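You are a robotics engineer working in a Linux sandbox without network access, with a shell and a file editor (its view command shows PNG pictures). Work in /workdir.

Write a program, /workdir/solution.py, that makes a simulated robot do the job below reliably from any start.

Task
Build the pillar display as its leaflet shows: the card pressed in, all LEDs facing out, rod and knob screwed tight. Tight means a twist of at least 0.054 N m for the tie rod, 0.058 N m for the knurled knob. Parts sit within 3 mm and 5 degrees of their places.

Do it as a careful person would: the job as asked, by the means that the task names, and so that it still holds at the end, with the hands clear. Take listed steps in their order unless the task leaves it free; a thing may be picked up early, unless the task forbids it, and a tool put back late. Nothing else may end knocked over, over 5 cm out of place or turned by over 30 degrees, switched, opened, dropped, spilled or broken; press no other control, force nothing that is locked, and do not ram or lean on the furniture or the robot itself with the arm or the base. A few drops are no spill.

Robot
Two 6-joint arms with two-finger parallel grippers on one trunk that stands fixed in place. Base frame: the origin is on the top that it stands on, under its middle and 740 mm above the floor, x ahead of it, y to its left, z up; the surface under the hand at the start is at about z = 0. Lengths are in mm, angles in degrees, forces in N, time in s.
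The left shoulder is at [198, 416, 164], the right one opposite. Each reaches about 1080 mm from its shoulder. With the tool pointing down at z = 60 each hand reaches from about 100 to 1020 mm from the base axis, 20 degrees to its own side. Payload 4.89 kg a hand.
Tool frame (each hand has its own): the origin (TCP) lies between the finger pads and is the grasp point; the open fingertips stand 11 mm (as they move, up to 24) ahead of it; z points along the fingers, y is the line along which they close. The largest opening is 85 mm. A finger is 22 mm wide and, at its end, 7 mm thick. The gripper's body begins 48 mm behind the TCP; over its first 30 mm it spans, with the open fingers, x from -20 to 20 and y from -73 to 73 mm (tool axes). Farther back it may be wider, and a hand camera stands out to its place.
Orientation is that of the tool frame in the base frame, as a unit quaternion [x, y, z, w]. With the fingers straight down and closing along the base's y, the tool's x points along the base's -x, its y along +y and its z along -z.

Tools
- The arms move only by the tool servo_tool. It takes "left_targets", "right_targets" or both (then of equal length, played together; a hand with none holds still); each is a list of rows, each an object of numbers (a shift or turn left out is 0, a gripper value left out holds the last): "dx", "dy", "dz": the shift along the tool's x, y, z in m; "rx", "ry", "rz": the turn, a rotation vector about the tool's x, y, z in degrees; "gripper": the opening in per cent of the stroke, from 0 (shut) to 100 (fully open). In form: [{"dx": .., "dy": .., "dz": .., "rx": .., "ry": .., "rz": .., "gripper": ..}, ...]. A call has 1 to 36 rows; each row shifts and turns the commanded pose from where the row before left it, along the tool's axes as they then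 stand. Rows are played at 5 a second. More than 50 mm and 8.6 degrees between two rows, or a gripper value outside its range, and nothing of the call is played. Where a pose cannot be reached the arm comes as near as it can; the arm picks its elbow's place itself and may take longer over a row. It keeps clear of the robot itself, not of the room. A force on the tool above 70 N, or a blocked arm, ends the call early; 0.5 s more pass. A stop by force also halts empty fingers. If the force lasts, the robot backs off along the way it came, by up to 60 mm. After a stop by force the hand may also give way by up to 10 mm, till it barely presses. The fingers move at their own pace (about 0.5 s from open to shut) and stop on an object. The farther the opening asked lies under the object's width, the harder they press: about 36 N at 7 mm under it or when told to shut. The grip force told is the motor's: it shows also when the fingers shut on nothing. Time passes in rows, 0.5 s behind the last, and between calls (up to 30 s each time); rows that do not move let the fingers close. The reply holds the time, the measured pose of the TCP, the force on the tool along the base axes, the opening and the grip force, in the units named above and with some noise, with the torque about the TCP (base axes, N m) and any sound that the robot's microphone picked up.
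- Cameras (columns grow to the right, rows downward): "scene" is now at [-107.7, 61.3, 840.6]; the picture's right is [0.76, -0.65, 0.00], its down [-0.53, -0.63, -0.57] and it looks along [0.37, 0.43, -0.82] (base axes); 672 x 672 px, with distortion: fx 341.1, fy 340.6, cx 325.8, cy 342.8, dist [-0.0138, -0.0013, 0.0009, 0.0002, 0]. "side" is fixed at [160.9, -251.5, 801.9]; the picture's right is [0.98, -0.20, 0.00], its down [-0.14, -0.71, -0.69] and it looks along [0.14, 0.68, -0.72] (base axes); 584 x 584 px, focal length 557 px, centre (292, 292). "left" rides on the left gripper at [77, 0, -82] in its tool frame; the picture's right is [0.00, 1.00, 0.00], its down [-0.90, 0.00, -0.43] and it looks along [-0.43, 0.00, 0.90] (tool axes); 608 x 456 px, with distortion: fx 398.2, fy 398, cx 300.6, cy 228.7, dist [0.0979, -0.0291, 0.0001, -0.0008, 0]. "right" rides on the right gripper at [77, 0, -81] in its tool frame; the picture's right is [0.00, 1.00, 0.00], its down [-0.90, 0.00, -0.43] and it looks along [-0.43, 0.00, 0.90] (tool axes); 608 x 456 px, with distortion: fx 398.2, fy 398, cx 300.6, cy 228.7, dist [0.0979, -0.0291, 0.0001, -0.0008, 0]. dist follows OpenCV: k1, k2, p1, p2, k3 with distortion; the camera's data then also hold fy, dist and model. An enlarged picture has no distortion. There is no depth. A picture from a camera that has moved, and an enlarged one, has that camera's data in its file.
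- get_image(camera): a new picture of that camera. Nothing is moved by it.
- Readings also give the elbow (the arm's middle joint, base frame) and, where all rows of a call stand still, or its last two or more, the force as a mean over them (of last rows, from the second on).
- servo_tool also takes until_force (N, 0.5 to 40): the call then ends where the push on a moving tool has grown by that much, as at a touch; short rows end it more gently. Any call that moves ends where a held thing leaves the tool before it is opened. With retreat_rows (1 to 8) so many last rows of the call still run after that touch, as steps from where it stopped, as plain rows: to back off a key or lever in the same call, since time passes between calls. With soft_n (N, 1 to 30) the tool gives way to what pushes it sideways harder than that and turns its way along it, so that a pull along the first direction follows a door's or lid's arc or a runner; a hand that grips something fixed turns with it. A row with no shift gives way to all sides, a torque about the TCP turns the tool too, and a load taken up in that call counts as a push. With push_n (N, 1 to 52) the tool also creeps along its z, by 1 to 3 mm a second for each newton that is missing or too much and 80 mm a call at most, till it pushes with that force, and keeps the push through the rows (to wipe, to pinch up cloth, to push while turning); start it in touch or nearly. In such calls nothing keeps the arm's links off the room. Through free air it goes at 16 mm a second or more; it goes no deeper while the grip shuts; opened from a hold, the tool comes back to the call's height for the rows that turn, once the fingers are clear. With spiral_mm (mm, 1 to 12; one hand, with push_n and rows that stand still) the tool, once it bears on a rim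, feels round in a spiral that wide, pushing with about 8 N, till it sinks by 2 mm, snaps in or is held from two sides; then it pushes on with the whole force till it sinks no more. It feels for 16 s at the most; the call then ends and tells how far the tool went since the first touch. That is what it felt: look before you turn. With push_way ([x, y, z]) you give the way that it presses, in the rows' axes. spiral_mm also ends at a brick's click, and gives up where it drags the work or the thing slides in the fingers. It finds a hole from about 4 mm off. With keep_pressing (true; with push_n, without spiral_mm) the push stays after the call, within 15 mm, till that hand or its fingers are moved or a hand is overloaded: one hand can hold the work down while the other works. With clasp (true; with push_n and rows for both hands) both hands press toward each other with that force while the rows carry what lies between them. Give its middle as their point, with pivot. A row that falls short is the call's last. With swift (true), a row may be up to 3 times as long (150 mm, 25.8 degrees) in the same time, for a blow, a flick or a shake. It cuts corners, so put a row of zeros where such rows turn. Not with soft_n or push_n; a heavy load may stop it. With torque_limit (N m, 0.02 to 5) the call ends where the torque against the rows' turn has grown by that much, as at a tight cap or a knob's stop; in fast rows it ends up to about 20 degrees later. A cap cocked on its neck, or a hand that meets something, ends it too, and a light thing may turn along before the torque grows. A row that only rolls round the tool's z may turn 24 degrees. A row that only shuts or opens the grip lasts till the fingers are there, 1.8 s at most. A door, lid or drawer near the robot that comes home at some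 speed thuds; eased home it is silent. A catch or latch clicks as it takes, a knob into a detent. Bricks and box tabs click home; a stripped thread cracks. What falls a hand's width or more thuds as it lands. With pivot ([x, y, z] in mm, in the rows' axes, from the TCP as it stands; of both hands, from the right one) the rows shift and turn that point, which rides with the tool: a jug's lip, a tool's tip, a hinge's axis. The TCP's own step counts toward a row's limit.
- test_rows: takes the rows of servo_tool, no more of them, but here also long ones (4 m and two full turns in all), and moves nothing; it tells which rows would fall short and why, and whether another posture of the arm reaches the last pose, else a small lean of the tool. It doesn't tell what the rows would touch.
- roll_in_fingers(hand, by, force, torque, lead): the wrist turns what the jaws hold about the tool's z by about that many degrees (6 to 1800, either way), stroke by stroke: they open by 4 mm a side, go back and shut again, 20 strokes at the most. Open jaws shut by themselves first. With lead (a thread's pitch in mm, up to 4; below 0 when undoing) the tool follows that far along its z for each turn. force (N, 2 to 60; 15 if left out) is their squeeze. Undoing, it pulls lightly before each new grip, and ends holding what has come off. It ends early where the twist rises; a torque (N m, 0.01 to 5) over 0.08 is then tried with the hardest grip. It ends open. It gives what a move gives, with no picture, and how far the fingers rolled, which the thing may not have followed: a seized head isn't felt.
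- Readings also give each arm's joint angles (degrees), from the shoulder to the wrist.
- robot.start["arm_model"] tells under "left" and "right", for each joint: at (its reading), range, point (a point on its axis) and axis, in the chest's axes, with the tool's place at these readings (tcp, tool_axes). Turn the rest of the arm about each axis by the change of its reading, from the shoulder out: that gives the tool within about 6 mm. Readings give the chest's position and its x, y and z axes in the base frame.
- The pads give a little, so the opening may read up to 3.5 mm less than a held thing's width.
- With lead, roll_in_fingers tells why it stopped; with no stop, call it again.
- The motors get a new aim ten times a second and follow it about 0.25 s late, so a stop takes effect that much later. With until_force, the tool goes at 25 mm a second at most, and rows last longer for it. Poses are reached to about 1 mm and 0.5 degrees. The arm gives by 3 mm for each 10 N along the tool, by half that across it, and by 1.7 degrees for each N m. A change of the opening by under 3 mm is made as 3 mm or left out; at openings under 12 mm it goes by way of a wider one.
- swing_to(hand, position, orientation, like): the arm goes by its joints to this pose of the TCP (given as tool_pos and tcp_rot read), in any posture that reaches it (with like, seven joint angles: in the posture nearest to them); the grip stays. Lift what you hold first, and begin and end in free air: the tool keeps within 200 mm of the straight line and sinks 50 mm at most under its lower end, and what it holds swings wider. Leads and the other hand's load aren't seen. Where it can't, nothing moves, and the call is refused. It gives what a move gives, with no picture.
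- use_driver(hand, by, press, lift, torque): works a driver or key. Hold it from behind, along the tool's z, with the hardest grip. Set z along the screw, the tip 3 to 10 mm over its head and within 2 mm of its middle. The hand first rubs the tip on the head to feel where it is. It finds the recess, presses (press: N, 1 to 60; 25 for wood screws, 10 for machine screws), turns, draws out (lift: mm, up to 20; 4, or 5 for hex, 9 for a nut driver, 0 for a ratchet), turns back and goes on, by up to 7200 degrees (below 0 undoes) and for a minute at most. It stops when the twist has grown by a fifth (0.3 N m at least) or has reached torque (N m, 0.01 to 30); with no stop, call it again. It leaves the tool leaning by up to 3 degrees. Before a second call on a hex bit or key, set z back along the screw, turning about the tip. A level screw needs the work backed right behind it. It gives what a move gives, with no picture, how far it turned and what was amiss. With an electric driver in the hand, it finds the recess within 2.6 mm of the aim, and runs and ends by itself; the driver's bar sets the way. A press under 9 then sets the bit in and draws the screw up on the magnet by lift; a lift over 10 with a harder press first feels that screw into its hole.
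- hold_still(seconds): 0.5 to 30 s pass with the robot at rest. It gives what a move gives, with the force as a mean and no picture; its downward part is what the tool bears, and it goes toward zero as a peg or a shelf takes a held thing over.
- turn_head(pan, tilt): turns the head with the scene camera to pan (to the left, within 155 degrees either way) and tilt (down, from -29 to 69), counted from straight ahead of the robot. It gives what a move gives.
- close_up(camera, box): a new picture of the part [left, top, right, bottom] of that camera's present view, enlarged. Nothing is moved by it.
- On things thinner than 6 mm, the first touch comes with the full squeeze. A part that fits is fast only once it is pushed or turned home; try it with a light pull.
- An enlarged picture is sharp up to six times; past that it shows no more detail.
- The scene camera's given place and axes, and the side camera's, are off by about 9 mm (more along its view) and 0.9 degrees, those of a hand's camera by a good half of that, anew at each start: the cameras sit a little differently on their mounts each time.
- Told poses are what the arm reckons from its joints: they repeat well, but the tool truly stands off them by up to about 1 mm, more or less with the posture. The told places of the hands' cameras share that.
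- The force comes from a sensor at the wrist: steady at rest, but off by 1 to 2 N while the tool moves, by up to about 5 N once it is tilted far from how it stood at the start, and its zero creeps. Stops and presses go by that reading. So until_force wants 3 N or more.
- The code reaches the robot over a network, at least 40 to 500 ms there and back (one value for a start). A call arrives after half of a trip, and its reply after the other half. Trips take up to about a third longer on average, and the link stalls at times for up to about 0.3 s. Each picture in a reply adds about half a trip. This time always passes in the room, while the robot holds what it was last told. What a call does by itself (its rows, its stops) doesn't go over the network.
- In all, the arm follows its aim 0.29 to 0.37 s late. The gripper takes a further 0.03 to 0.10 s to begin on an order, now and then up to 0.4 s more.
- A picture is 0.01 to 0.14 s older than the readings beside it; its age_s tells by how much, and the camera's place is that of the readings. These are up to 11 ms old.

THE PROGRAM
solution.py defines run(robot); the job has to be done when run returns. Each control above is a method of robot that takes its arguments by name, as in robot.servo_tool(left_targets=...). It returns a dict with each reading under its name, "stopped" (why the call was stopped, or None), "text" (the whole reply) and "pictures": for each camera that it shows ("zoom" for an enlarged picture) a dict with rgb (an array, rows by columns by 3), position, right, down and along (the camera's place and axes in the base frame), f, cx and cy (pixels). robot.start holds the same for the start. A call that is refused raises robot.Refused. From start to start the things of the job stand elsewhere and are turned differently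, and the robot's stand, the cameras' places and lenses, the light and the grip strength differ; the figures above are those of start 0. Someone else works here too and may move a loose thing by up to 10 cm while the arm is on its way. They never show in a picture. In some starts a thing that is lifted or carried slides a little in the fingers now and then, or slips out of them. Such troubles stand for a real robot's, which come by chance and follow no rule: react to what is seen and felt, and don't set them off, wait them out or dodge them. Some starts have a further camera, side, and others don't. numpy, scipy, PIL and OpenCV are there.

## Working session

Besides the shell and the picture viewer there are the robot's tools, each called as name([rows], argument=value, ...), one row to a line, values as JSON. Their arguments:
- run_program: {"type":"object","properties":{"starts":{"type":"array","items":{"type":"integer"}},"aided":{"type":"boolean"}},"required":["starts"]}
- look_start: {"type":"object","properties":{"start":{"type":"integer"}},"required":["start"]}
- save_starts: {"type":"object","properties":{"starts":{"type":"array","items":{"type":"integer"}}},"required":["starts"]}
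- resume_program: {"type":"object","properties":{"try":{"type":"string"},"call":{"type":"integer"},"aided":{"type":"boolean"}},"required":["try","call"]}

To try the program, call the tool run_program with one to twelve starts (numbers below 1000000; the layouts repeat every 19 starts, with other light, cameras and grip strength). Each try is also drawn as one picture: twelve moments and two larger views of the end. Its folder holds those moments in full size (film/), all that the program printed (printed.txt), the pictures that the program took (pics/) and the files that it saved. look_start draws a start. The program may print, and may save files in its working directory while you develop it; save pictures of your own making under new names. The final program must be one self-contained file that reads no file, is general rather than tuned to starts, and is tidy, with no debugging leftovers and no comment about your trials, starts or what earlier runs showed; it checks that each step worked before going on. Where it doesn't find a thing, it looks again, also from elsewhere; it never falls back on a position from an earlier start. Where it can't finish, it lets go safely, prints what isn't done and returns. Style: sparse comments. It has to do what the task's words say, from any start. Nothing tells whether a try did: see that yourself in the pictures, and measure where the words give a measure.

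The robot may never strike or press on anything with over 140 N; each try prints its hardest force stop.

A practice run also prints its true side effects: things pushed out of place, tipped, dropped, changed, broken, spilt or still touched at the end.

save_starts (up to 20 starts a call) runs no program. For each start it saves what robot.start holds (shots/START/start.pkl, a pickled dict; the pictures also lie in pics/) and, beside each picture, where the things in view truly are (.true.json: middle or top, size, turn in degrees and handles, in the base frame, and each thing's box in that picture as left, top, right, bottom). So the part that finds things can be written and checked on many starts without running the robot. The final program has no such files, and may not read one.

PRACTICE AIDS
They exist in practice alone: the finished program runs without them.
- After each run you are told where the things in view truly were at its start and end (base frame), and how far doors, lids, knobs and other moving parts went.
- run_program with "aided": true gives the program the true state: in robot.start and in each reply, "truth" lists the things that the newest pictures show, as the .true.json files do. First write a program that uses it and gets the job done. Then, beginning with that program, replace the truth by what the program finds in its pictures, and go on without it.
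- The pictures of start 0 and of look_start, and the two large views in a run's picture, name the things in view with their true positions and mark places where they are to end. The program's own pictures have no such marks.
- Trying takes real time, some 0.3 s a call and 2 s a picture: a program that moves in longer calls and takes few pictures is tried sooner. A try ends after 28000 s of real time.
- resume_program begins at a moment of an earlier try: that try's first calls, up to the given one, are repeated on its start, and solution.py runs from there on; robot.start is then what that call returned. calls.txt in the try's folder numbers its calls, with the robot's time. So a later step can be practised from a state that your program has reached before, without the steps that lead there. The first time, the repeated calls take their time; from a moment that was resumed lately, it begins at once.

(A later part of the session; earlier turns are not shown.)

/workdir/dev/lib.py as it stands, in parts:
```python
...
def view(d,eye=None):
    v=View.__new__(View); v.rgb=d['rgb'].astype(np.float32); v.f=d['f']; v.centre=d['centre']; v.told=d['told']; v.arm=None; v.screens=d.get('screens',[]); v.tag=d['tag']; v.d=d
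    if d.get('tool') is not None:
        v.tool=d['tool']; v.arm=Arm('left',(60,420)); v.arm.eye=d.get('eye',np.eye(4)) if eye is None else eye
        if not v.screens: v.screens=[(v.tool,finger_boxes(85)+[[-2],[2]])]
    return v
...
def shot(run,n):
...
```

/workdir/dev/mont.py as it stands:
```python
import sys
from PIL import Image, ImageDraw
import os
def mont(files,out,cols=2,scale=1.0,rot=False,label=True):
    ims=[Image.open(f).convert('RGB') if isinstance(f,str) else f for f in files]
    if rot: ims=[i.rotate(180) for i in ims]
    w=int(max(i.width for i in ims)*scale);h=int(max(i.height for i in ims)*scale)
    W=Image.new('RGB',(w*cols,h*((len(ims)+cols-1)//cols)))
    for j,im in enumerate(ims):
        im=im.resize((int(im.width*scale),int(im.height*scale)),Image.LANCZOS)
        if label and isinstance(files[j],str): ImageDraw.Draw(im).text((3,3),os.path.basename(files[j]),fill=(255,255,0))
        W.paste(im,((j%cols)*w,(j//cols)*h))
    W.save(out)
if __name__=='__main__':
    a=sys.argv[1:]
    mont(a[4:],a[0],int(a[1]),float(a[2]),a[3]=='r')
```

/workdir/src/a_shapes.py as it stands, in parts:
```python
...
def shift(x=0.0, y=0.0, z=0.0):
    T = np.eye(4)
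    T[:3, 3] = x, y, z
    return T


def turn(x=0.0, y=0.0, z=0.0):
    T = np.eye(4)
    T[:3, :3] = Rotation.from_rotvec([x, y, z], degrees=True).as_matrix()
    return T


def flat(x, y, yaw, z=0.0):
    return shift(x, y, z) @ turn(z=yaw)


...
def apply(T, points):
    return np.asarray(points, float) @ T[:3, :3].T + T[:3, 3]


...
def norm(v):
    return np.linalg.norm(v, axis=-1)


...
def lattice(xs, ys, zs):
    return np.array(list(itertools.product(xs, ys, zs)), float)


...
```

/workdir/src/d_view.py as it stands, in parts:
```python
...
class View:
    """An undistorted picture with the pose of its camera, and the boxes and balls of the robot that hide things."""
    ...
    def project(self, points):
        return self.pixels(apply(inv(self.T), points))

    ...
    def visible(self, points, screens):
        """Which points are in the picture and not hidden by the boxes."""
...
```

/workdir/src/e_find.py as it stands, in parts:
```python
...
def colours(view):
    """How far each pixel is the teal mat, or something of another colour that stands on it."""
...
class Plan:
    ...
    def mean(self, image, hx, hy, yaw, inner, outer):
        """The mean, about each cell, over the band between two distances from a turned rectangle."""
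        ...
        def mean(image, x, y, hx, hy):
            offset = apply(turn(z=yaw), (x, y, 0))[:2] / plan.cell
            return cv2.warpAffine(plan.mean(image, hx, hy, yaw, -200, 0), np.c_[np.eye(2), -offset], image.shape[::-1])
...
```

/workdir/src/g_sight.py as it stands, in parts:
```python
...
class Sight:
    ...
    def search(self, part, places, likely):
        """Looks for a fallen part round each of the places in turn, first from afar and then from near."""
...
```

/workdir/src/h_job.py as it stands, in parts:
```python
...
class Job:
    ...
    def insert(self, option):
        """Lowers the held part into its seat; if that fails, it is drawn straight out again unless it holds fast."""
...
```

View /tmp/a.png

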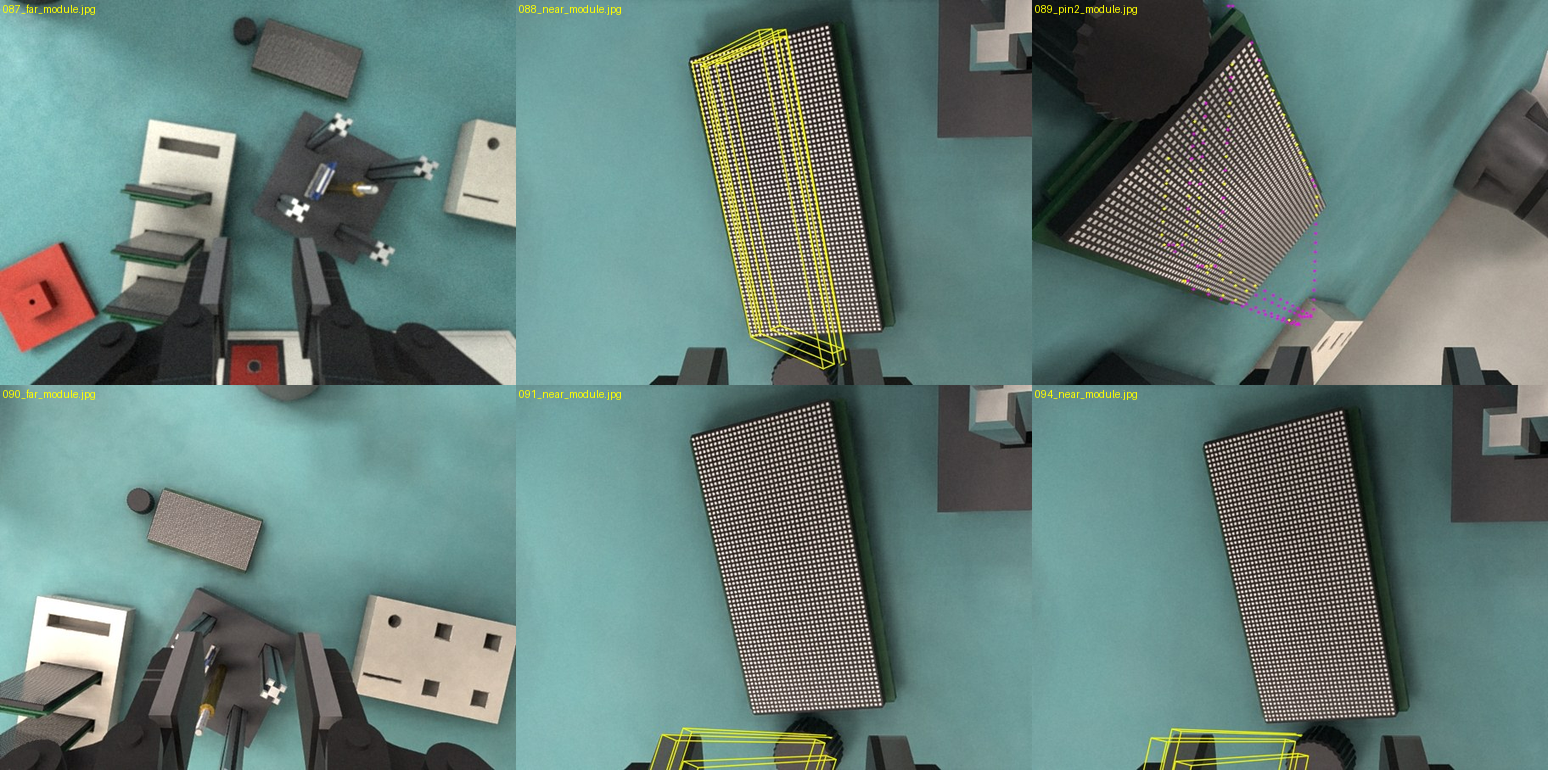

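```bash
cd /workdir && grep -v " spot \| cal \| orient " runs/043_start80/log.txt | awk '/INJECT drop module/{f=1} f' | head -44 | cut -c1-180; ls dev
```

```text
1472 INJECT drop module [334.   7. 395.]
1475 dropped module [339.22   8.89 276.99]
1478 trouble injected
1507 far module [339.   9.] 0.44 0.43 0.39 #114
1562 near module 0.31 TRUE [  3.1 -10.7 -80.7] tilt 0 #115
1608 near module 0.31 TRUE [110.7  -6.4  -4.4] tilt 0 #116
1660 far module [569.   9.] 0.52 0.50 0.46 #117
1692 near module 0.35 TRUE [  1.  -14.2 -54.9] tilt 90 #118
1692 found module None True 121 [452.92   9.77  11.59   8.53 -18.68 115.1 ] TRUE [  1.  -14.2 -54.9] tilt 90
1692 choose module left 4.5 base [-38.   0.  34.] 13 22
1718 pin2 module 0.35 [-0.33 -0.28 -0.   -0.13  0.19  0.12] TRUE [  1.  -14.2 -54.9] tilt 90 n=168 s=0.47 [-0.18  0.05 -0.18  0.    0.    0.  ] #119
1724 seize module False 0.0 [ 0.02  0.1  -0.7  -0.08 -0.12  0.12] [ 0.83 -0.56  0.92]
1728 trouble the fingers missed the module
1745 far module [453.   9.] 0.51 0.50 0.44 #120
1791 near module 0.37 TRUE [-4.   0.4  0.8] tilt 90 #121
1791 found module None True 121 [469.7  -45.67  22.4  -84.91 -35.32 -32.28] TRUE [-4.   0.4  0.8] tilt 90
1839 nudge module [-14.76 -83.71] [-0.27  0.08  3.52  0.16  0.28  0.09] [-14.4 -82.8  -2. ] [-0.35 -0.51 -0.19] 1
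1840 trouble the module could not be taken where it lay
1867 far module [ 455. -128.] 0.49 0.43 0.42 #122
1914 near module 0.45 TRUE [102.8 -37.    5. ] tilt 0 #123
1914 found module None True 121 [435.46  21.73  93.9  -37.58 -30.02 -15.27] TRUE [-102.8  -37.    -5. ] tilt 0
1914 choose module right 10.8 rack [  0. -27.   4.] 66 35
1932 pin2 module 0.21 [-0.05 -0.15  0.07  0.14  0.36  0.2 ] TRUE [-102.8  -37.    -5. ] tilt 0 n=169 s=0.23 [ 0.02 -0.02 -0.06  0.    0.    0.  ] #124
1932 trouble the module is not where it was seen
1968 far module [435.  22.] 0.35 0.34 0.33 #125
2000 near module 0.31 TRUE [ -5.1  -7.8 -10.6] tilt 0 #126
2034 far module [ 291. -105.] 0.45 0.41 0.40 #127
2089 near module 0.32 TRUE [  9.6 -11.7  -6.7] tilt 0 #128
2130 near module 0.44 TRUE [  4.7  13.  -11.4] tilt 0 #129
2130 found module None True 24 [ 323.82 -101.59   18.45   -7.89    8.16  -91.68] TRUE [  4.7  13.  -11.4] tilt 0
2130 choose module right 22.3 rack [  0. -27.   4.] 66 35
2148 pin2 module 0.34 [ 0.42  1.66  0.06  0.8  -0.2  -0.03] TRUE [  4.7  13.  -11.4] tilt 0 n=138 s=0.46 [-0.11  0.34 -0.2   0.    0.    0.  ] #130
2157 seize module False 0.0 [-0.98  0.22  1.21  0.03 -0.08 -0.11] [-2.2   0.26  0.68]
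2162 trouble the fingers missed the module
2195 far module [ 326. -102.] 0.47 0.42 0.33 #131
2242 near module 0.31 TRUE [  2.9   5.6 -11.1] tilt 0 #132
2291 near module 0.29 TRUE [-13.6  -4.7 -29. ] tilt 0 #133
2338 far module [349.  54.] 0.45 0.44 0.43 #134
2390 near module 0.29 TRUE [ 12.  -10.3  -1.9] tilt 0 #135
2430 near module 0.35 TRUE [-2.5 -6.8 22.9] tilt 0 #136
2430 found module None True 24 [ 404.05 -105.91   26.67   -1.19    3.24  -92.  ] TRUE [  2.5  -6.8 -22.9] tilt 0
2430 choose module right 5.4 rack [  0. -27.   4.] 66 25
2445 pin2 module 0.24 [-2.5  -1.07  0.39 -0.54  1.24 -0.07] TRUE [  2.5  -6.8 -22.9] tilt 0 n=125 s=0.24 [ 0.52 -0.02  0.18  0.    0.    0.  ] #137
2445 trouble the module is not where it was seen
base0.py
base1.py
build.py
card_only.py
chk.py
dead.py
det2.py
det3.py
det_data.py
det_test.py
drops.py
ed.py
fall.py
foot.py
hand2.py
hand3.py
hand4.py
hand5.py
hand_test.py
he4.npy
inject.py
knob.py
layouts.py
lib.py
m1.py
m2.py
m3.py
m4.py
meas.py
mont.py
moved.py
notes.py
path.py
plan_test.py
probe.py
resc.py
resc2.py
resc3.py
self.py
show.py
slips.py
src_040
state.py
stray_data.py
stray_test.py
t.py
tail_survey.py
why.py
```

```bash
cd /workdir && grep -v " spot \| cal \| orient " runs/043_start71/log.txt | tail -48 | cut -c1-180
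```

```text
2105 locate rack [ 340 -225] 0.56 #166
2109 locate rack [ 130 -225] 0.56 #167
2116 locate rack [340 275] 0.69 #168
2119 locate rack [130 275] 0.69 #169
2126 locate rack [ 340 -475] 0.69 #170
2130 locate rack [ 130 -475] 0.69 #171
2137 dropped module [362.99 386.88 287.33]
2141 trouble the module left the fingers
2158 far module [363. 387.] 0.55 0.55 0.55 #172
2197 near module 0.28 TRUE [  6.9 -27.4 -59.5] tilt 90 #173
2231 far module [428.  81.] 0.31 0.31 0.31 #174
2258 near module 0.35 TRUE [ 3.5  9.4 -4.4] tilt 0 #175
2258 found module None True 121 [164.2   73.01  40.46  -4.61   8.02 -92.  ] TRUE [ 3.5  9.4 -4.4] tilt 0
2281 trouble the right arm has no free path
2305 trouble the module could not be taken where it lay
2323 far module [164.  73.] 0.43 0.42 0.34 #176
2352 near module 0.42 TRUE [-5.3 -8.9 -3.7] tilt 0 #177
2352 found module None True 121 [191.57  60.24  38.13   0.53  -2.39 -91.64] TRUE [-5.3 -8.9 -3.7] tilt 0
2379 trouble the right arm has no free path
2405 trouble the module could not be taken where it lay
2423 far module [192.  60.] 0.38 0.36 0.34 #178
2452 near module 0.28 TRUE [ 15.8  18.3 -46.9] tilt 0 #179
2478 near module 0.41 TRUE [-0.   0.7  0.7] tilt 0 #180
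2478 found module None True 0 [ 78.66 105.56  -0.66   0.13  -0.08 -44.4 ] TRUE [-0.   0.7  0.7] tilt 0
2478 choose module right 7.1 base [-38.   0.  34.] 13 16
2489 trouble the right arm has no free path
2489 choose module left 9.0 base [ 0. 38. 34.] 13 22
2494 pin2 module 0.40 [-0.01 -0.03  0.26 -0.08  0.02 -0.06] TRUE [-0.   0.7  0.7] tilt 0 n=117 s=0.69 [ 0.    0.13 -0.04  0.    0.    0.  ] #181
2500 seize module False 13.1 [ 0.33 -0.17 -0.17  0.06  0.01 -0.1 ] [ 0.85 -0.12 -0.74]
2502 hand module 1 [ 0.83 -0.    0.7  -0.   -0.37 -0.  ] TRUE [-0.6  0.7  0.2] tilt 0 n=97 s=0.00 [0. 0. 0. 0. 0. 0.] #182
2510 look base n=680 s=0.63 [ 0.7  -0.3  -0.28  0.    0.   -0.07] #183
2510 hand module 1 [ 0.75  0.   -1.21  0.   -0.38  0.  ] TRUE [-1.   0.3  1. ] tilt 0 n=95 s=0.00 [0. 0. 0. 0. 0. 0.] #184
2516 over module [0 0] [  0.45  -0.17 125.27   0.03  -0.21   0.17]
2525 touch module True [ 0.53 -1.02 -0.57 -0.14 -0.39  0.13] [-0.9  1.7  0.9] TRUE [-36.8  38.7   1.2] tilt 0
2525 there base n=344 s=0.53 [-0.33  0.6   0.43  0.03 -0.17 -0.15] #185
2529 seated module TRUE [-0.1  0.3  0.3] tilt 0 n=89 s=0.67 [-1.01 -0.43  1.78  0.1   0.01  0.11] #186
2529 choose module right 6.5 base [-38.   0.  34.] 13 22
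2531 trouble no place to look from
2531 choose module right 6.5 base [-38.   0.  34.] 13 22
2531 trouble no place to look from
2531 choose module right 6.5 base [-38.   0.  34.] 13 22
2531 trouble no place to look from
2531 choose module right 6.5 base [-38.   0.  34.] 13 22
2531 trouble no place to look from
2531 choose module right 6.5 base [-38.   0.  34.] 13 22
2531 trouble no place to look from
2531 choose module right 6.5 base [-38.   0.  34.] 13 22
2531 STOP no place to look from
```

```bash
cd /workdir && cat dev/stray_data.py dev/stray_test.py dev/drops.py; ls runs | tr '\n' ' '; for r in runs/*/; do n=$(ls $r/dbg 2>/dev/null| grep -c "_near_.*pkl\|_far_.*pkl"); [ $n -gt 0 ] && echo $r $n; done; du -sh runs; df -h /workdir | tail -1
```

```text
import sys,glob,re; sys.path.insert(0,'/workdir/dev')
from lib import *
TRUE={'card':'player card','rod':'tie rod','post':'corner post','module':'narrow led module','cap':'pillar cap','knob':'knurled knob'}
def cases(pat='034*'):
  for d in sorted(glob.glob('/workdir/runs/'+pat)):
    for l in open(d+'/log.txt'):
        w=l.split()
        if w[1]=='drop' and w[3]=='3':
            n=int(w[-1][1:]); run=d.split('/')[-1]; S=[shot(run,k) for k in range(n-3,n+1)]
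            v,th,ch,D=S[-1]; kind=w[2]; tr={}
            for s in S:
                t=s[3]['truth']; t=t.get('things',[]) if isinstance(t,dict) else t
                for x in t:
                    if x['name']==TRUE[kind] and all(norm(np.array(x['centre'])-apply(q.T,q.shape.bounds.mean(0)))>9 for q in th if q.kind==kind): tr[tuple(x['centre'])]=x
            yield run,n,kind,[s[0] for s in S],th,D['extra'],list(tr.values())
import sys; sys.path.insert(0,'/workdir/dev')
from stray_data import *
only=sys.argv[1:]; ims=[]; bad=0;N=0
for run,n,kind,views,th,x,tr in cases():
    if only and kind not in only and f'{run[-2:]}_{n}' not in only: continue
    t0=time.time(); part=Thing(kind,np.eye(4)); c=x['fell'][:2,3]
    P=likely_poses(views,part,th,c); t1=time.time()
    R=[settle(views,part,T,th) for T in P+[x['home']]]; out=[]
    for k,(s,T) in enumerate(R):
        mid=apply(T,part.shape.bounds.mean(0)); t=min(tr,key=lambda t:norm(t['centre']-mid)); tilt=math.degrees(math.acos(T[2,2]))
        dt=abs(tilt-t['tilt']) if kind not in('post','module') else min(abs(tilt-t['tilt']),abs(180-tilt-t['tilt']))
        out.append((s,k,norm(t['centre']-mid),dt,T))
    out.sort(key=lambda o:-o[0]); ok=lambda o:o[2]<3.5 and o[3]<4
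    w=[o for o in out if not ok(o)]; g=[o for o in out if ok(o)]; N+=1; bad+=not ok(out[0])
    f=lambda L:'none' if not L else f'{L[0][0]:.2f} k{L[0][1]} d{L[0][2]:.1f} a{L[0][3]:.1f}'
    far=[o for o in w if o[2]>25]
    print(run[-2:],n,kind,'OK ' if ok(out[0]) else 'BAD','good',f(g),'| wrong',f(w),'| far',f(far)[:4],f'{t1-t0:.0f}+{time.time()-t1:.0f}s',flush=True)
    if not ok(out[0]):
        for v in views:
            part.local=out[0][4]; im=lines(v,apply(part.T,edges_of(part,v.T[:3,3]))); ims.append(Image.fromarray(im))
print(bad,N)
if ims: mont(ims[:16],'/tmp/a.png',4,0.66)
import copy
def where(part):
    t=NOTES.get('truth') or []
    if isinstance(t,dict): t=t.get('things',[])
    return [x for x in t if x['name']==TRUE[part.kind]]
def run(robot):
    job=Job(robot); start_notes(job); rig,sight,world=job.rig,job.sight,job.world
    rng=np.random.default_rng(int(abs(robot.start['right_tool_pos'][1])*10))
    sight.survey(); job.persist(job.prepare)
    for kind in ('card','rod','post','post','module','module','post','module','cap'):
        for n in range(3):
            try:
                o=job.choose(kind); part,arm=o.part,o.arm; G=o.grasp.G
                s=rng.uniform(0.3,1)*{'card':20,'rod':45,'post':29,'module':25,'cap':8,'knob':8}[kind]; w=rng.uniform(-7,7)*(kind in('card','module','post','rod'))
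                o.grasp=copy.copy(o.grasp); o.grasp.G=shift(z=s)@G@shift(z=PAD)@turn(y=w)@shift(z=-PAD)
                if kind=='rod' and s>26: o.grasp.width=6
                if kind=='card' and s>17: o.grasp.width=3.5
                home=part.T
                job.take(o); true=part.local; part.local=inv(G); part.gripped={'rod':12,'card':7,'post':15,'module':13}.get(kind,arm.opening)
                NOTES['extra']=dict(true=arm.T@true,before=part.T,opening=arm.opening,gripped=part.gripped)
                sight.in_hand(arm); part.local=true; NOTES['extra']=None
                h=rng.choice([0,40,80,130]); side=rng.uniform(-1,1,2)*(60 if n==2 else 1.5)
                rig.move(arm,[raised(arm.aim,h if n<2 else 130),shift(*side,h if n<2 else 130)@arm.aim],20)
                arm.held=None; fell=part.T
                rig.servo(arm,[{'gripper':(arm.opening+3)/0.852},{},{},{},{},{},{},{}]); arm.shut=False
                part.parent,part.local=part.home
                rig.grip(arm,85)
                world.things.remove(part)
                used=[]
                for k,(dx,dy) in enumerate(((0,0),(90,0),(-45,80),(-45,-80))):
                    cams=[(c+norm((T@MOUNT)[:2,3]-fell[:2,3]-(1.8*dx,1.8*dy))/20,T) for c,T in sight.around([*fell[:2,3],20],(400,460))]
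                    with suppress(NoWay):
                        a=sight.vantage([arm],[],cams); v=rig.picture(a)
                        NOTES['extra']=dict(kind=kind,fell=fell,home=home,k=k)
                        c=[x for x in where(part) if all(norm(np.array(x['centre'])-apply(t.T,t.shape.bounds.mean(0)))>9 for t in world.things if t.kind==kind)]
                        mid=apply(home,part.shape.bounds.mean(0))
                        back=any(norm(np.array(x['centre'])-mid)<14 and x.get('tilt',0)<14 for x in c)
                        note('drop',kind,k,'h',round(fell[2,3]),'back' if back else [(np.round(np.array(x['centre'])-(*mid[:2],0)),x.get('tilt')) for x in c],view=v)
                        if back: break
                NOTES['extra']=None
                if not back: break
                world.things.append(part)
            except Trouble as t:
                note('trouble',t)
                for a in world.arms:
                    if a.held: p=a.held; a.held=None; p.parent,p.local=p.home
                job.loosen()
    print(NOTES['truth'][:3])
020_start4 021_start4 022_start4 023_start10 023_start6 024_start19 024_start20 024_start30 025_start19 025_start21 025_start22 025_start23 025_start24 025_start25 025_start26 025_start27 025_start28 026_start9 027_start8 027_start9 028_start9 029_start0 029_start12 029_start15 029_start9 030_start0 030_start12 030_start15 030_start9 031_start0 032_start38 032_start39 032_start40 032_start41 032_start42 032_start43 033_start4 034_start45 034_start47 034_start51 034_start52 035_start44 035_start48 036_start49 036_start54 036_start55 036_start56 037_start49 037_start54 037_start55 037_start56 038_start58 038_start64 038_start68 038_start70 038_start71 038_start73 038_start74 038_start75 039_start64 039_start73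 039_start75 040_start58 040_start64 040_start68 040_start71 040_start73 040_start78 040_start79 040_start80 040_start81 041_start71 042_start71 042_start78 042_start80 042_start96 042_start98 043_start58 043_start68 043_start71 043_start78 043_start79 043_start80 runs/035_start44/ 6
runs/035_start48/ 8
runs/036_start49/ 2
runs/036_start55/ 2
runs/036_start56/ 2
runs/037_start49/ 2
runs/037_start54/ 2
runs/037_start55/ 4
runs/037_start56/ 2
runs/038_start64/ 10
runs/038_start71/ 4
runs/038_start74/ 4
runs/040_start71/ 4
runs/040_start78/ 2
runs/042_start71/ 7
runs/042_start78/ 16
runs/042_start80/ 11
runs/042_start96/ 2
runs/042_start98/ 8
runs/043_start58/ 4
runs/043_start68/ 4
runs/043_start71/ 33
runs/043_start78/ 292
runs/043_start79/ 4
runs/043_start80/ 119
8.8G	runs
/dev/vda        252G   11G   71G  13% /
```

```bash
cd /workdir && cat > /tmp/t.py <<'E'
import sys; sys.path.insert(0,'/workdir/dev')
from lib import *
v,th,ch,d=shot('043_start78',88)
t=d['truth']; t=t.get('things',[]) if isinstance(t,dict) else t
for x in t: print(x)
print(len(d['more']),d['more'][0].keys())
E
python3 /tmp/t.py | cut -c1-400; grep -h " far \| near " runs/03[5-9]*/log.txt runs/04[0-2]*/log.txt | cut -c1-100 | head -90
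```

```text
{'name': 'pillar base', 'centre': [355.0, -71.0, 21.0], 'size': [130.0, 130.0, 42.0], 'yaw': 153.0, 'tilt': 0, 'foot_top_z': [0.0, 42.0]}
{'name': 'corner post', 'centre': [406.0, -54.0, 85.0], 'size': [15.0, 15.0, 141.0], 'yaw': -117.0, 'tilt': 0, 'foot_top_z': [14.0, 155.0]}
{'name': 'corner post', 'centre': [339.0, -21.0, 85.0], 'size': [15.0, 15.0, 141.0], 'yaw': -117.0, 'tilt': 0, 'foot_top_z': [14.0, 155.0]}
{'name': 'corner post', 'centre': [305.0, -88.0, 85.0], 'size': [15.0, 15.0, 141.0], 'yaw': -117.0, 'tilt': 0, 'foot_top_z': [14.0, 155.0]}
{'name': 'corner post', 'centre': [372.0, -121.0, 85.0], 'size': [15.0, 15.0, 141.0], 'yaw': -117.0, 'tilt': 0, 'foot_top_z': [14.0, 155.0]}
{'name': 'narrow led module', 'centre': [203.0, -94.0, 7.0], 'size': [67.0, 13.0, 120.0], 'yaw': -18.0, 'tilt': 90, 'foot_top_z': [0.0, 13.0]}
{'name': 'narrow led module', 'centre': [363.0, -239.0, 64.0], 'size': [67.0, 13.0, 120.0], 'yaw': -99.0, 'tilt': 0, 'foot_top_z': [4.0, 124.0]}
{'name': 'narrow led module', 'centre': [416.0, -248.0, 64.0], 'size': [67.0, 13.0, 120.0], 'yaw': -99.0, 'tilt': 0, 'foot_top_z': [4.0, 124.0]}
{'name': 'narrow led module', 'centre': [470.0, -256.0, 64.0], 'size': [67.0, 13.0, 120.0], 'yaw': -99.0, 'tilt': 0, 'foot_top_z': [4.0, 124.0]}
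{'name': 'pillar cap', 'centre': [489.0, -412.0, 13.0], 'size': [99.0, 99.0, 26.0], 'yaw': 26.0, 'tilt': 0, 'foot_top_z': [0.0, 26.0]}
{'name': 'player card', 'centre': [348.0, -86.0, 65.0], 'size': [40.0, 7.0, 59.0], 'yaw': -27.0, 'tilt': 0, 'foot_top_z': [35.0, 94.0]}
{'name': 'tie rod', 'centre': [355.0, -71.0, 105.0], 'size': [12.0, 12.0, 157.0], 'yaw': -37.0, 'tilt': 0, 'foot_top_z': [26.0, 184.0]}
{'name': 'knurled knob', 'centre': [169.0, -167.0, 9.0], 'size': [28.0, 28.0, 17.0], 'yaw': -170.0, 'tilt': 0, 'foot_top_z': [0.0, 17.0]}
{'name': 'module holder', 'centre': [390.0, -243.0, 14.0], 'size': [100.0, 210.0, 28.0], 'yaw': -99.0, 'tilt': 0, 'foot_top_z': [0.0, 28.0]}
{'name': 'post holder', 'centre': [347.0, 165.0, 14.0], 'size': [160.0, 110.0, 28.0], 'yaw': -102.0, 'tilt': 0, 'foot_top_z': [0.0, 28.0]}
{'name': 'pillar leaflet', 'centre': [627.0, -54.0, 133.0], 'size': [420.0, 193.0, 265.0], 'yaw': -90.0, 'tilt': 0, 'foot_top_z': [0.0, 265.0]}
3 dict_keys(['rgb', 'f', 'centre', 'T', 'screens', 'balls'])
442 far post [400. 451.] 0.58 0.58 0.50 #37
463 near post 0.69 TRUE [-0.4 -0.8 -0.6] tilt 0 #38
515 far post [354. 743.] 0.68 0.68 0.52 #41
536 near post 0.77 TRUE [ 0.8 -0.5 -0.1] tilt 0 #42
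846 far module [421. 280.] 0.67 0.66 0.66 #101
869 near module 0.48 TRUE [ 0.6 -0.4 -0.3] tilt 0 #102
233 far rod [279. 651.] 0.52 0.52 0.52 #28
256 near rod 0.64 TRUE [ 0.2  1.1 -1. ] tilt 8 #29
658 far module [253. 283.] 0.59 0.57 0.43 #67
683 near module 0.45 TRUE [ 0.6 -1.1 -0.3] tilt 0 #68
970 far module [530. 281.] 0.62 0.59 0.52 #89
992 near module 0.43 TRUE [ 0.2 -0.7  0.2] tilt 0 #90
1243 far cap [343. 130.] 0.88 0.88 0.88 #135
1262 near cap 0.82 TRUE [-0.4 -1.3 -0.1] tilt 0 #136
192 far card [337. 622.] 0.82 0.81 0.81 #20
215 near card 0.55 TRUE [ 0.1 -0.1 -0.4] tilt 90 #21
136 far card [327. 188.] 0.74 0.74 0.73 #13
158 near card 0.64 TRUE [ 0.1  0.4 -0.1] tilt 90 #14
128 far card [414. 569.] 0.76 0.74 0.74 #12
148 near card 0.68 TRUE [-0.1  0.1 -1.3] tilt 90 #13
205 far card [325. 606.] 0.52 0.52 0.42 #23
224 near card 0.52 TRUE [ 0.2 -0.7 -0.2] tilt 90 #24
187 far card [258. -13.] 0.38 0.38 0.32 #20
206 near card 0.46 TRUE [-0.4  0.4  0.7] tilt 175 #21
154 far card [304. 191.] 0.23 0.21 0.20 #15
176 near card 0.19 TRUE [ -18.7 -247.8   41.6] tilt 180 #16
195 far card [466. 191.] 0.24 0.22 0.20 #17
215 near card 0.58 TRUE [ 0.  -0.7 -1. ] tilt 180 #18
229 far rod [404. 465.] 0.51 0.50 0.50 #24
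251 near rod 0.54 TRUE [-0.6 -0.4 -2.2] tilt 95 #25
286 far rod [317. 113.] 0.58 0.58 0.58 #25
312 near rod 0.70 TRUE [-0.2  0.1 -0.6] tilt 8 #26
1018 far knob [412. -89.] 0.10 0.00 0.00 #109
1058 far knob [181. -73.] 0.29 0.29 0.27 #110
1092 near knob 0.32 TRUE [-135.     4.7   77.1] tilt 0 #111
1135 far knob [642. -89.] 0.29 0.27 0.27 #112
1169 near knob 0.32 TRUE [-170.6  193.9   44.5] tilt 0 #113
1210 far knob [527. 111.] 0.34 0.28 0.27 #114
1268 far knob [412. -89.] 0.62 0.00 0.00 #115
1297 near knob 0.60 TRUE [-0.4  0.4 -0.1] tilt 0 #116
536 far post [209. 266.] 0.68 0.67 0.41 #43
558 near post 0.45 TRUE [ 0.2  1.1 -0.7] tilt 0 #44
1351 far knob [432. 293.] 0.36 0.28 0.28 #131
1380 near knob 0.44 TRUE [0.4 1.3 0.8] tilt 0 #132
758 far module [362.  53.] 0.64 0.64 0.63 #87
786 near module 0.50 TRUE [-0.1 -0.6  0.5] tilt 0 #88
890 far cap [ 449. -213.] 0.89 0.88 0.88 #100
910 near cap 0.83 TRUE [ 0.4 -0.5 -0.3] tilt 0 #101
1285 far knob [ 364. -295.] 0.32 0.29 0.26 #138
1318 near knob 0.28 TRUE [ 3.4 -0.4  2.2] tilt 0 #139
1357 far knob [218.  65.] 0.33 0.31 0.29 #140
1394 near knob 0.37 TRUE [ 20.3 613.8 -23.9] tilt 0 #141
548 far post [236. -71.] 0.66 0.66 0.63 #43
575 near post 0.73 TRUE [-0.5 -0.4  0.6] tilt 0 #44
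168 far knob [ 314. -183.] {'name': 'knurled knob', 'centre': [330.0, -207.0, 9.0], 'size': [28.0, 2
188 near knob {'name': 'knurled knob', 'centre': [330.0, -207.0, 9.0], 'size': [28.0, 28.0, 17.0], '
227 far knob [257. -31.] {'name': 'knurled knob', 'centre': [258.0, -31.0, 37.0], 'size': [28.0, 28.
242 near knob {'name': 'knurled knob', 'centre': [258.0, -31.0, 37.0], 'size': [28.0, 28.0, 17.0], '
281 far knob [224.  53.] {'name': 'knurled knob', 'centre': [166.0, 19.0, 43.0], 'size': [28.0, 28.0
296 near knob {'name': 'knurled knob', 'centre': [166.0, 19.0, 43.0], 'size': [28.0, 28.0, 17.0], 'y
334 far knob [179.  32.] {'name': 'knurled knob', 'centre': [-66.0, 127.0, -731.0], 'size': [28.0, 2
172 far knob [ 226. -142.] {'name': 'knurled knob', 'centre': [223.0, -146.0, 9.0], 'size': [28.0, 2
187 near knob {'name': 'knurled knob', 'centre': [223.0, -146.0, 9.0], 'size': [28.0, 28.0, 17.0], '
227 far knob [ 258. -126.] {'name': 'knurled knob', 'centre': [235.0, -73.0, 9.0], 'size': [28.0, 28
241 near knob {'name': 'knurled knob', 'centre': [235.0, -73.0, 9.0], 'size': [28.0, 28.0, 17.0], 'y
281 far knob [242. -74.] {'name': 'knurled knob', 'centre': [250.0, -76.0, 9.0], 'size': [28.0, 28.0
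296 near knob {'name': 'knurled knob', 'centre': [250.0, -76.0, 9.0], 'size': [28.0, 28.0, 17.0], 'y
337 far knob [323. -73.] {'name': 'knurled knob', 'centre': [301.0, -66.0, 48.0], 'size': [28.0, 28.
352 near knob {'name': 'knurled knob', 'centre': [301.0, -66.0, 48.0], 'size': [28.0, 28.0, 17.0], '
393 far knob [326. -68.] {'name': 'knurled knob', 'centre': [302.0, -38.0, 43.0], 'size': [28.0, 28.
407 near knob {'name': 'knurled knob', 'centre': [302.0, -38.0, 43.0], 'size': [28.0, 28.0, 17.0], '
441 far cap [ 480. -415.] {'name': 'pillar cap', 'centre': [472.0, -395.0, 13.0], 'size': [99.0, 99.
456 near cap {'name': 'pillar cap', 'centre': [472.0, -395.0, 13.0], 'size': [99.0, 99.0, 26.0], 'ya
494 far cap [ 417. -239.] {'name': 'pillar cap', 'centre': [413.0, -251.0, 137.0], 'size': [99.0, 99
507 near cap {'name': 'pillar cap', 'centre': [413.0, -251.0, 137.0], 'size': [99.0, 99.0, 26.0], 'y
547 far cap [ 368. -108.] {'name': 'pillar cap', 'centre': [361.0, -92.0, 48.0], 'size': [99.0, 99.0
562 near cap {'name': 'pillar cap', 'centre': [361.0, -92.0, 48.0], 'size': [99.0, 99.0, 26.0], 'yaw
183 far knob [300.  35.] {'name': 'knurled knob', 'centre': [300.0, 38.0, 43.0], 'size': [28.0, 28.0
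198 near knob {'name': 'knurled knob', 'centre': [300.0, 38.0, 43.0], 'size': [28.0, 28.0, 17.0], 'y
234 far knob [304.  39.] {'name': 'knurled knob', 'centre': [299.0, 45.0, 43.0], 'size': [28.0, 28.0
248 near knob {'name': 'knurled knob', 'centre': [299.0, 45.0, 43.0], 'size': [28.0, 28.0, 17.0], 'y
284 far knob [339.  52.] {'name': 'knurled knob', 'centre': [337.0, 52.0, 43.0], 'size': [28.0, 28.0
299 near knob {'name': 'knurled knob', 'centre': [337.0, 52.0, 43.0], 'size': [28.0, 28.0, 17.0], 'y
334 far knob [345.  52.] {'name': 'knurled knob', 'centre': [238.0, 13.0, 9.0], 'size': [28.0, 28.0,
350 near knob {'name': 'knurled knob', 'centre': [238.0, 13.0, 9.0], 'size': [28.0, 28.0, 17.0], 'ya
386 far knob [315.  41.] {'name': 'knurled knob', 'centre': [313.0, 41.0, 43.0], 'size': [28.0, 28.0
401 near knob {'name': 'knurled knob', 'centre': [313.0, 41.0, 43.0], 'size': [28.0, 28.0, 17.0], 'y
453 far cap [ 247. -109.] None #16
210 far cap [ 236. -177.] {'name': 'pillar cap', 'centre': [234.0, -109.0, 20.0], 'size': [99.0, 99.
225 near cap {'name': 'pillar cap', 'centre': [234.0, -109.0, 20.0], 'size': [99.0, 99.0, 26.0], 'ya
```

```bash
cd /workdir && cp -r src dev/src_043 && cat > dev/odd_data.py <<'E'
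import sys,glob,re; sys.path.insert(0,'/workdir/dev')
from lib import *
TRUE={'card':'player card','rod':'tie rod','post':'corner post','module':'narrow led module','cap':'pillar cap','knob':'knurled knob'}
def leaflet(run):
    l=[l for l in open(f'/workdir/runs/{run}/log.txt') if ' leaflet [' in l][-1]
    x,y,a=map(float,re.search(r'\[(.*)\]',l).group(1).split()); return flat(x,y,a+90)@shift(-97)
def board(run): return [(leaflet(run)@turn(y=35),np.array([[(-14,-228,-10),(60,228,345)]],float))]
def lost(kind,th,ds):
    tr={}
    for D in ds:
        t=D['truth'] or []; t=t.get('things',[]) if isinstance(t,dict) else t
        for x in t:
            if x['name']==TRUE[kind] and all(norm(np.array(x['centre'])-apply(q.T,q.shape.bounds.mean(0)))>9 for q in th if q.kind==kind): tr[tuple(x['centre'])]=x
    return list(tr.values())
def index():
    out=[]
    for d in sorted(glob.glob('/workdir/runs/0[34]*')):
        run=d.split('/')[-1]; k=0
        if not glob.glob(d+'/log.txt'): continue
        for l in open(d+'/log.txt'):
            w=l.split()
            if w[1]=='drop' and w[3]=='3': out.append((run,int(w[-1][1:]),w[2],'drop'))
            if w[1] in('far','near') and w[2]!='knob' and w[-1][0]=='#':
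                k+=1
                if k<=26: out.append((run,int(w[-1][1:]),w[2],w[1]))
    return out
def case(run,n,kind,what):
    if what=='drop':
        S=[shot(run,k) for k in range(n-3,n+1)]; th=S[-1][1]; D=S[-1][3]
        return [s[0] for s in S],th,lost(kind,th,[s[3] for s in S]),D['extra']['fell'][:2,3],[D['extra']['home']]
    v,th,ch,D=shot(run,n); views=[View(m['rgb'],m['f'],m['centre'],m['T'],None,m['screens'],m['balls']) for m in D['more']]
    l=[l for l in open(f'/workdir/runs/{run}/log.txt') if l.rstrip().endswith(f'#{n}')][0]
    if what=='far': c=np.array(re.search(r'\[([^\]]*)\]',l).group(1).split(),float)
    else:
        T=views[0].T; r=np.array([(*(np.array([304,228])-views[0].centre)/views[0].f,1)])[0]@T[:3,:3].T; c=(T[:3,3]+r*(20-T[2,3])/r[2])[:2]
    return views,th,lost(kind,th,[D]),c,[] if D['pose'] is None else [D['pose']]
if __name__=='__main__':
    I=index(); import collections; print(len(I),collections.Counter((k,w) for _,_,k,w in I))
E
python3 dev/odd_data.py
cat > /tmp/t.py <<'E'
import sys; sys.path.insert(0,'/workdir/dev')
from odd_data import *
PALETTES = {'base': 'dark light', 'holder': 'light', 'rack': 'light', 'card': 'blue brass light dark', 'rod': 'brass light dark',
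            'post': 'dark light', 'module': 'dark light green', 'cap': 'red', 'knob': 'dark'}
def hull(view, points):
    return cv2.convexHull(np.clip(view.project(points), -9000, 9000).astype(np.int32))
def oddness(view, things, screens):
    odd = 0
    hulls=[(t.kind,hull(view, apply(t.T, lattice(*(b + [[-3], [3]]).T)))) for t in things for b in t.shape.boxes]
    for colour in ('red', 'dark', 'light', 'blue', 'green', 'brass'):
        image = colours(view)[colour].copy()
        for kind,h in hulls:
            if colour in PALETTES[kind]: cv2.fillConvexPoly(image, h, 0)
        odd = odd+image
    h,w=odd.shape
    rays=np.c_[(lattice(np.linspace(6,h-8,57),np.linspace(6,w-8,76),(0,))[:,1::-1]-view.centre)/view.f,np.ones(57*76)]@view.T[:3,:3].T
    clear=view.visible(view.T[:3,3]-rays*view.T[2,3]/np.minimum(rays[:,2:],-0.1),screens).reshape(57,76)
    clear=cv2.resize(cv2.erode(np.float32(clear),np.ones((3,3))),(w,h))
    return np.minimum(odd,1)*clear
ims=[]
for c in (('043_start78',87,'module','far'),('043_start78',88,'module','near'),('043_start80',117,'module','far'),('043_start80',121,'module','near'),('035_start44',37,'post','far'),('038_start71',12,'card','far')):
    try: views,th,tr,cc,seeds=case(*c)
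    except Exception as e: print(c,e); continue
    v=views[0]; t0=time.time(); o=oddness(v,th,board(c[0])); print(time.time()-t0,tr)
    ims+=[Image.fromarray(np.clip(v.rgb*1.4,0,255).astype(np.uint8)),Image.fromarray(np.dstack([o*255,colours(v)['mat']*80,o*255]).astype(np.uint8))]
mont(ims,'/tmp/a.png',4,0.62)
E
python3 /tmp/t.py | cut -c1-200
```

```text
176 Counter({('module', 'far'): 28, ('module', 'near'): 28, ('card', 'far'): 20, ('card', 'near'): 20, ('post', 'drop'): 12, ('module', 'drop'): 11, ('post', 'far'): 9, ('post', 'near'): 9, ('cap', 'far'): 9, ('cap', 'near'): 8, ('rod', 'far'): 6, ('rod', 'near'): 6, ('card', 'drop'): 4, ('cap', 'drop'): 3, ('rod', 'drop'): 3})
0.046237945556640625 [{'name': 'narrow led module', 'centre': [203.0, -94.0, 7.0], 'size': [67.0, 13.0, 120.0], 'yaw': -18.0, 'tilt': 90, 'foot_top_z': [0.0, 13.0]}]
0.026650667190551758 [{'name': 'narrow led module', 'centre': [203.0, -94.0, 7.0], 'size': [67.0, 13.0, 120.0], 'yaw': -18.0, 'tilt': 90, 'foot_top_z': [0.0, 13.0]}]
0.02567458152770996 [{'name': 'narrow led module', 'centre': [465.0, 15.0, 19.0], 'size': [67.0, 13.0, 120.0], 'yaw': 2.0, 'tilt': 90, 'foot_top_z': [-4.0, 41.0]}]
0.02776646614074707 [{'name': 'narrow led module', 'centre': [465.0, 15.0, 19.0], 'size': [67.0, 13.0, 120.0], 'yaw': 2.0, 'tilt': 90, 'foot_top_z': [-4.0, 41.0]}]
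0.027889251708984375 [{'name': 'corner post', 'centre': [399.0, 451.0, 85.0], 'size': [15.0, 15.0, 141.0], 'yaw': -144.0, 'tilt': 0, 'foot_top_z': [14.0, 155.0]}]Traceback (most recent call last):
  File "/tmp/t.py", line 24, in <module>
    v=views[0]; t0=time.time(); o=oddness(v,th,board(c[0])); print(time.time()-t0,tr)
      ~~~~~^^^
IndexError: list index out of range
```

View /tmp/a.png

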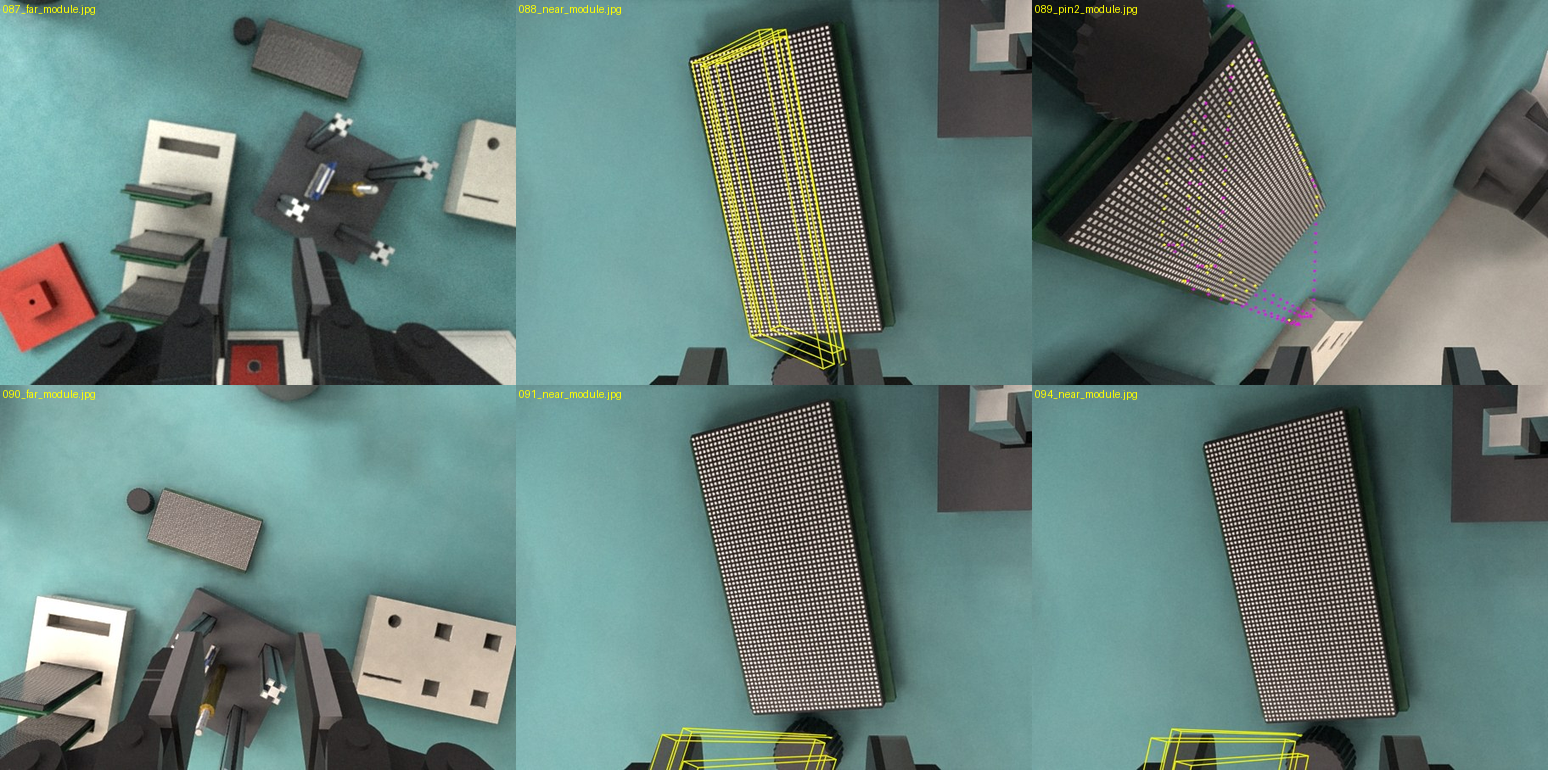

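```bash
cd /workdir && sed -i "s/,('038_start71',12,'card','far')//" /tmp/t.py && python3 /tmp/t.py >/dev/null
```

```text
(no output)
```

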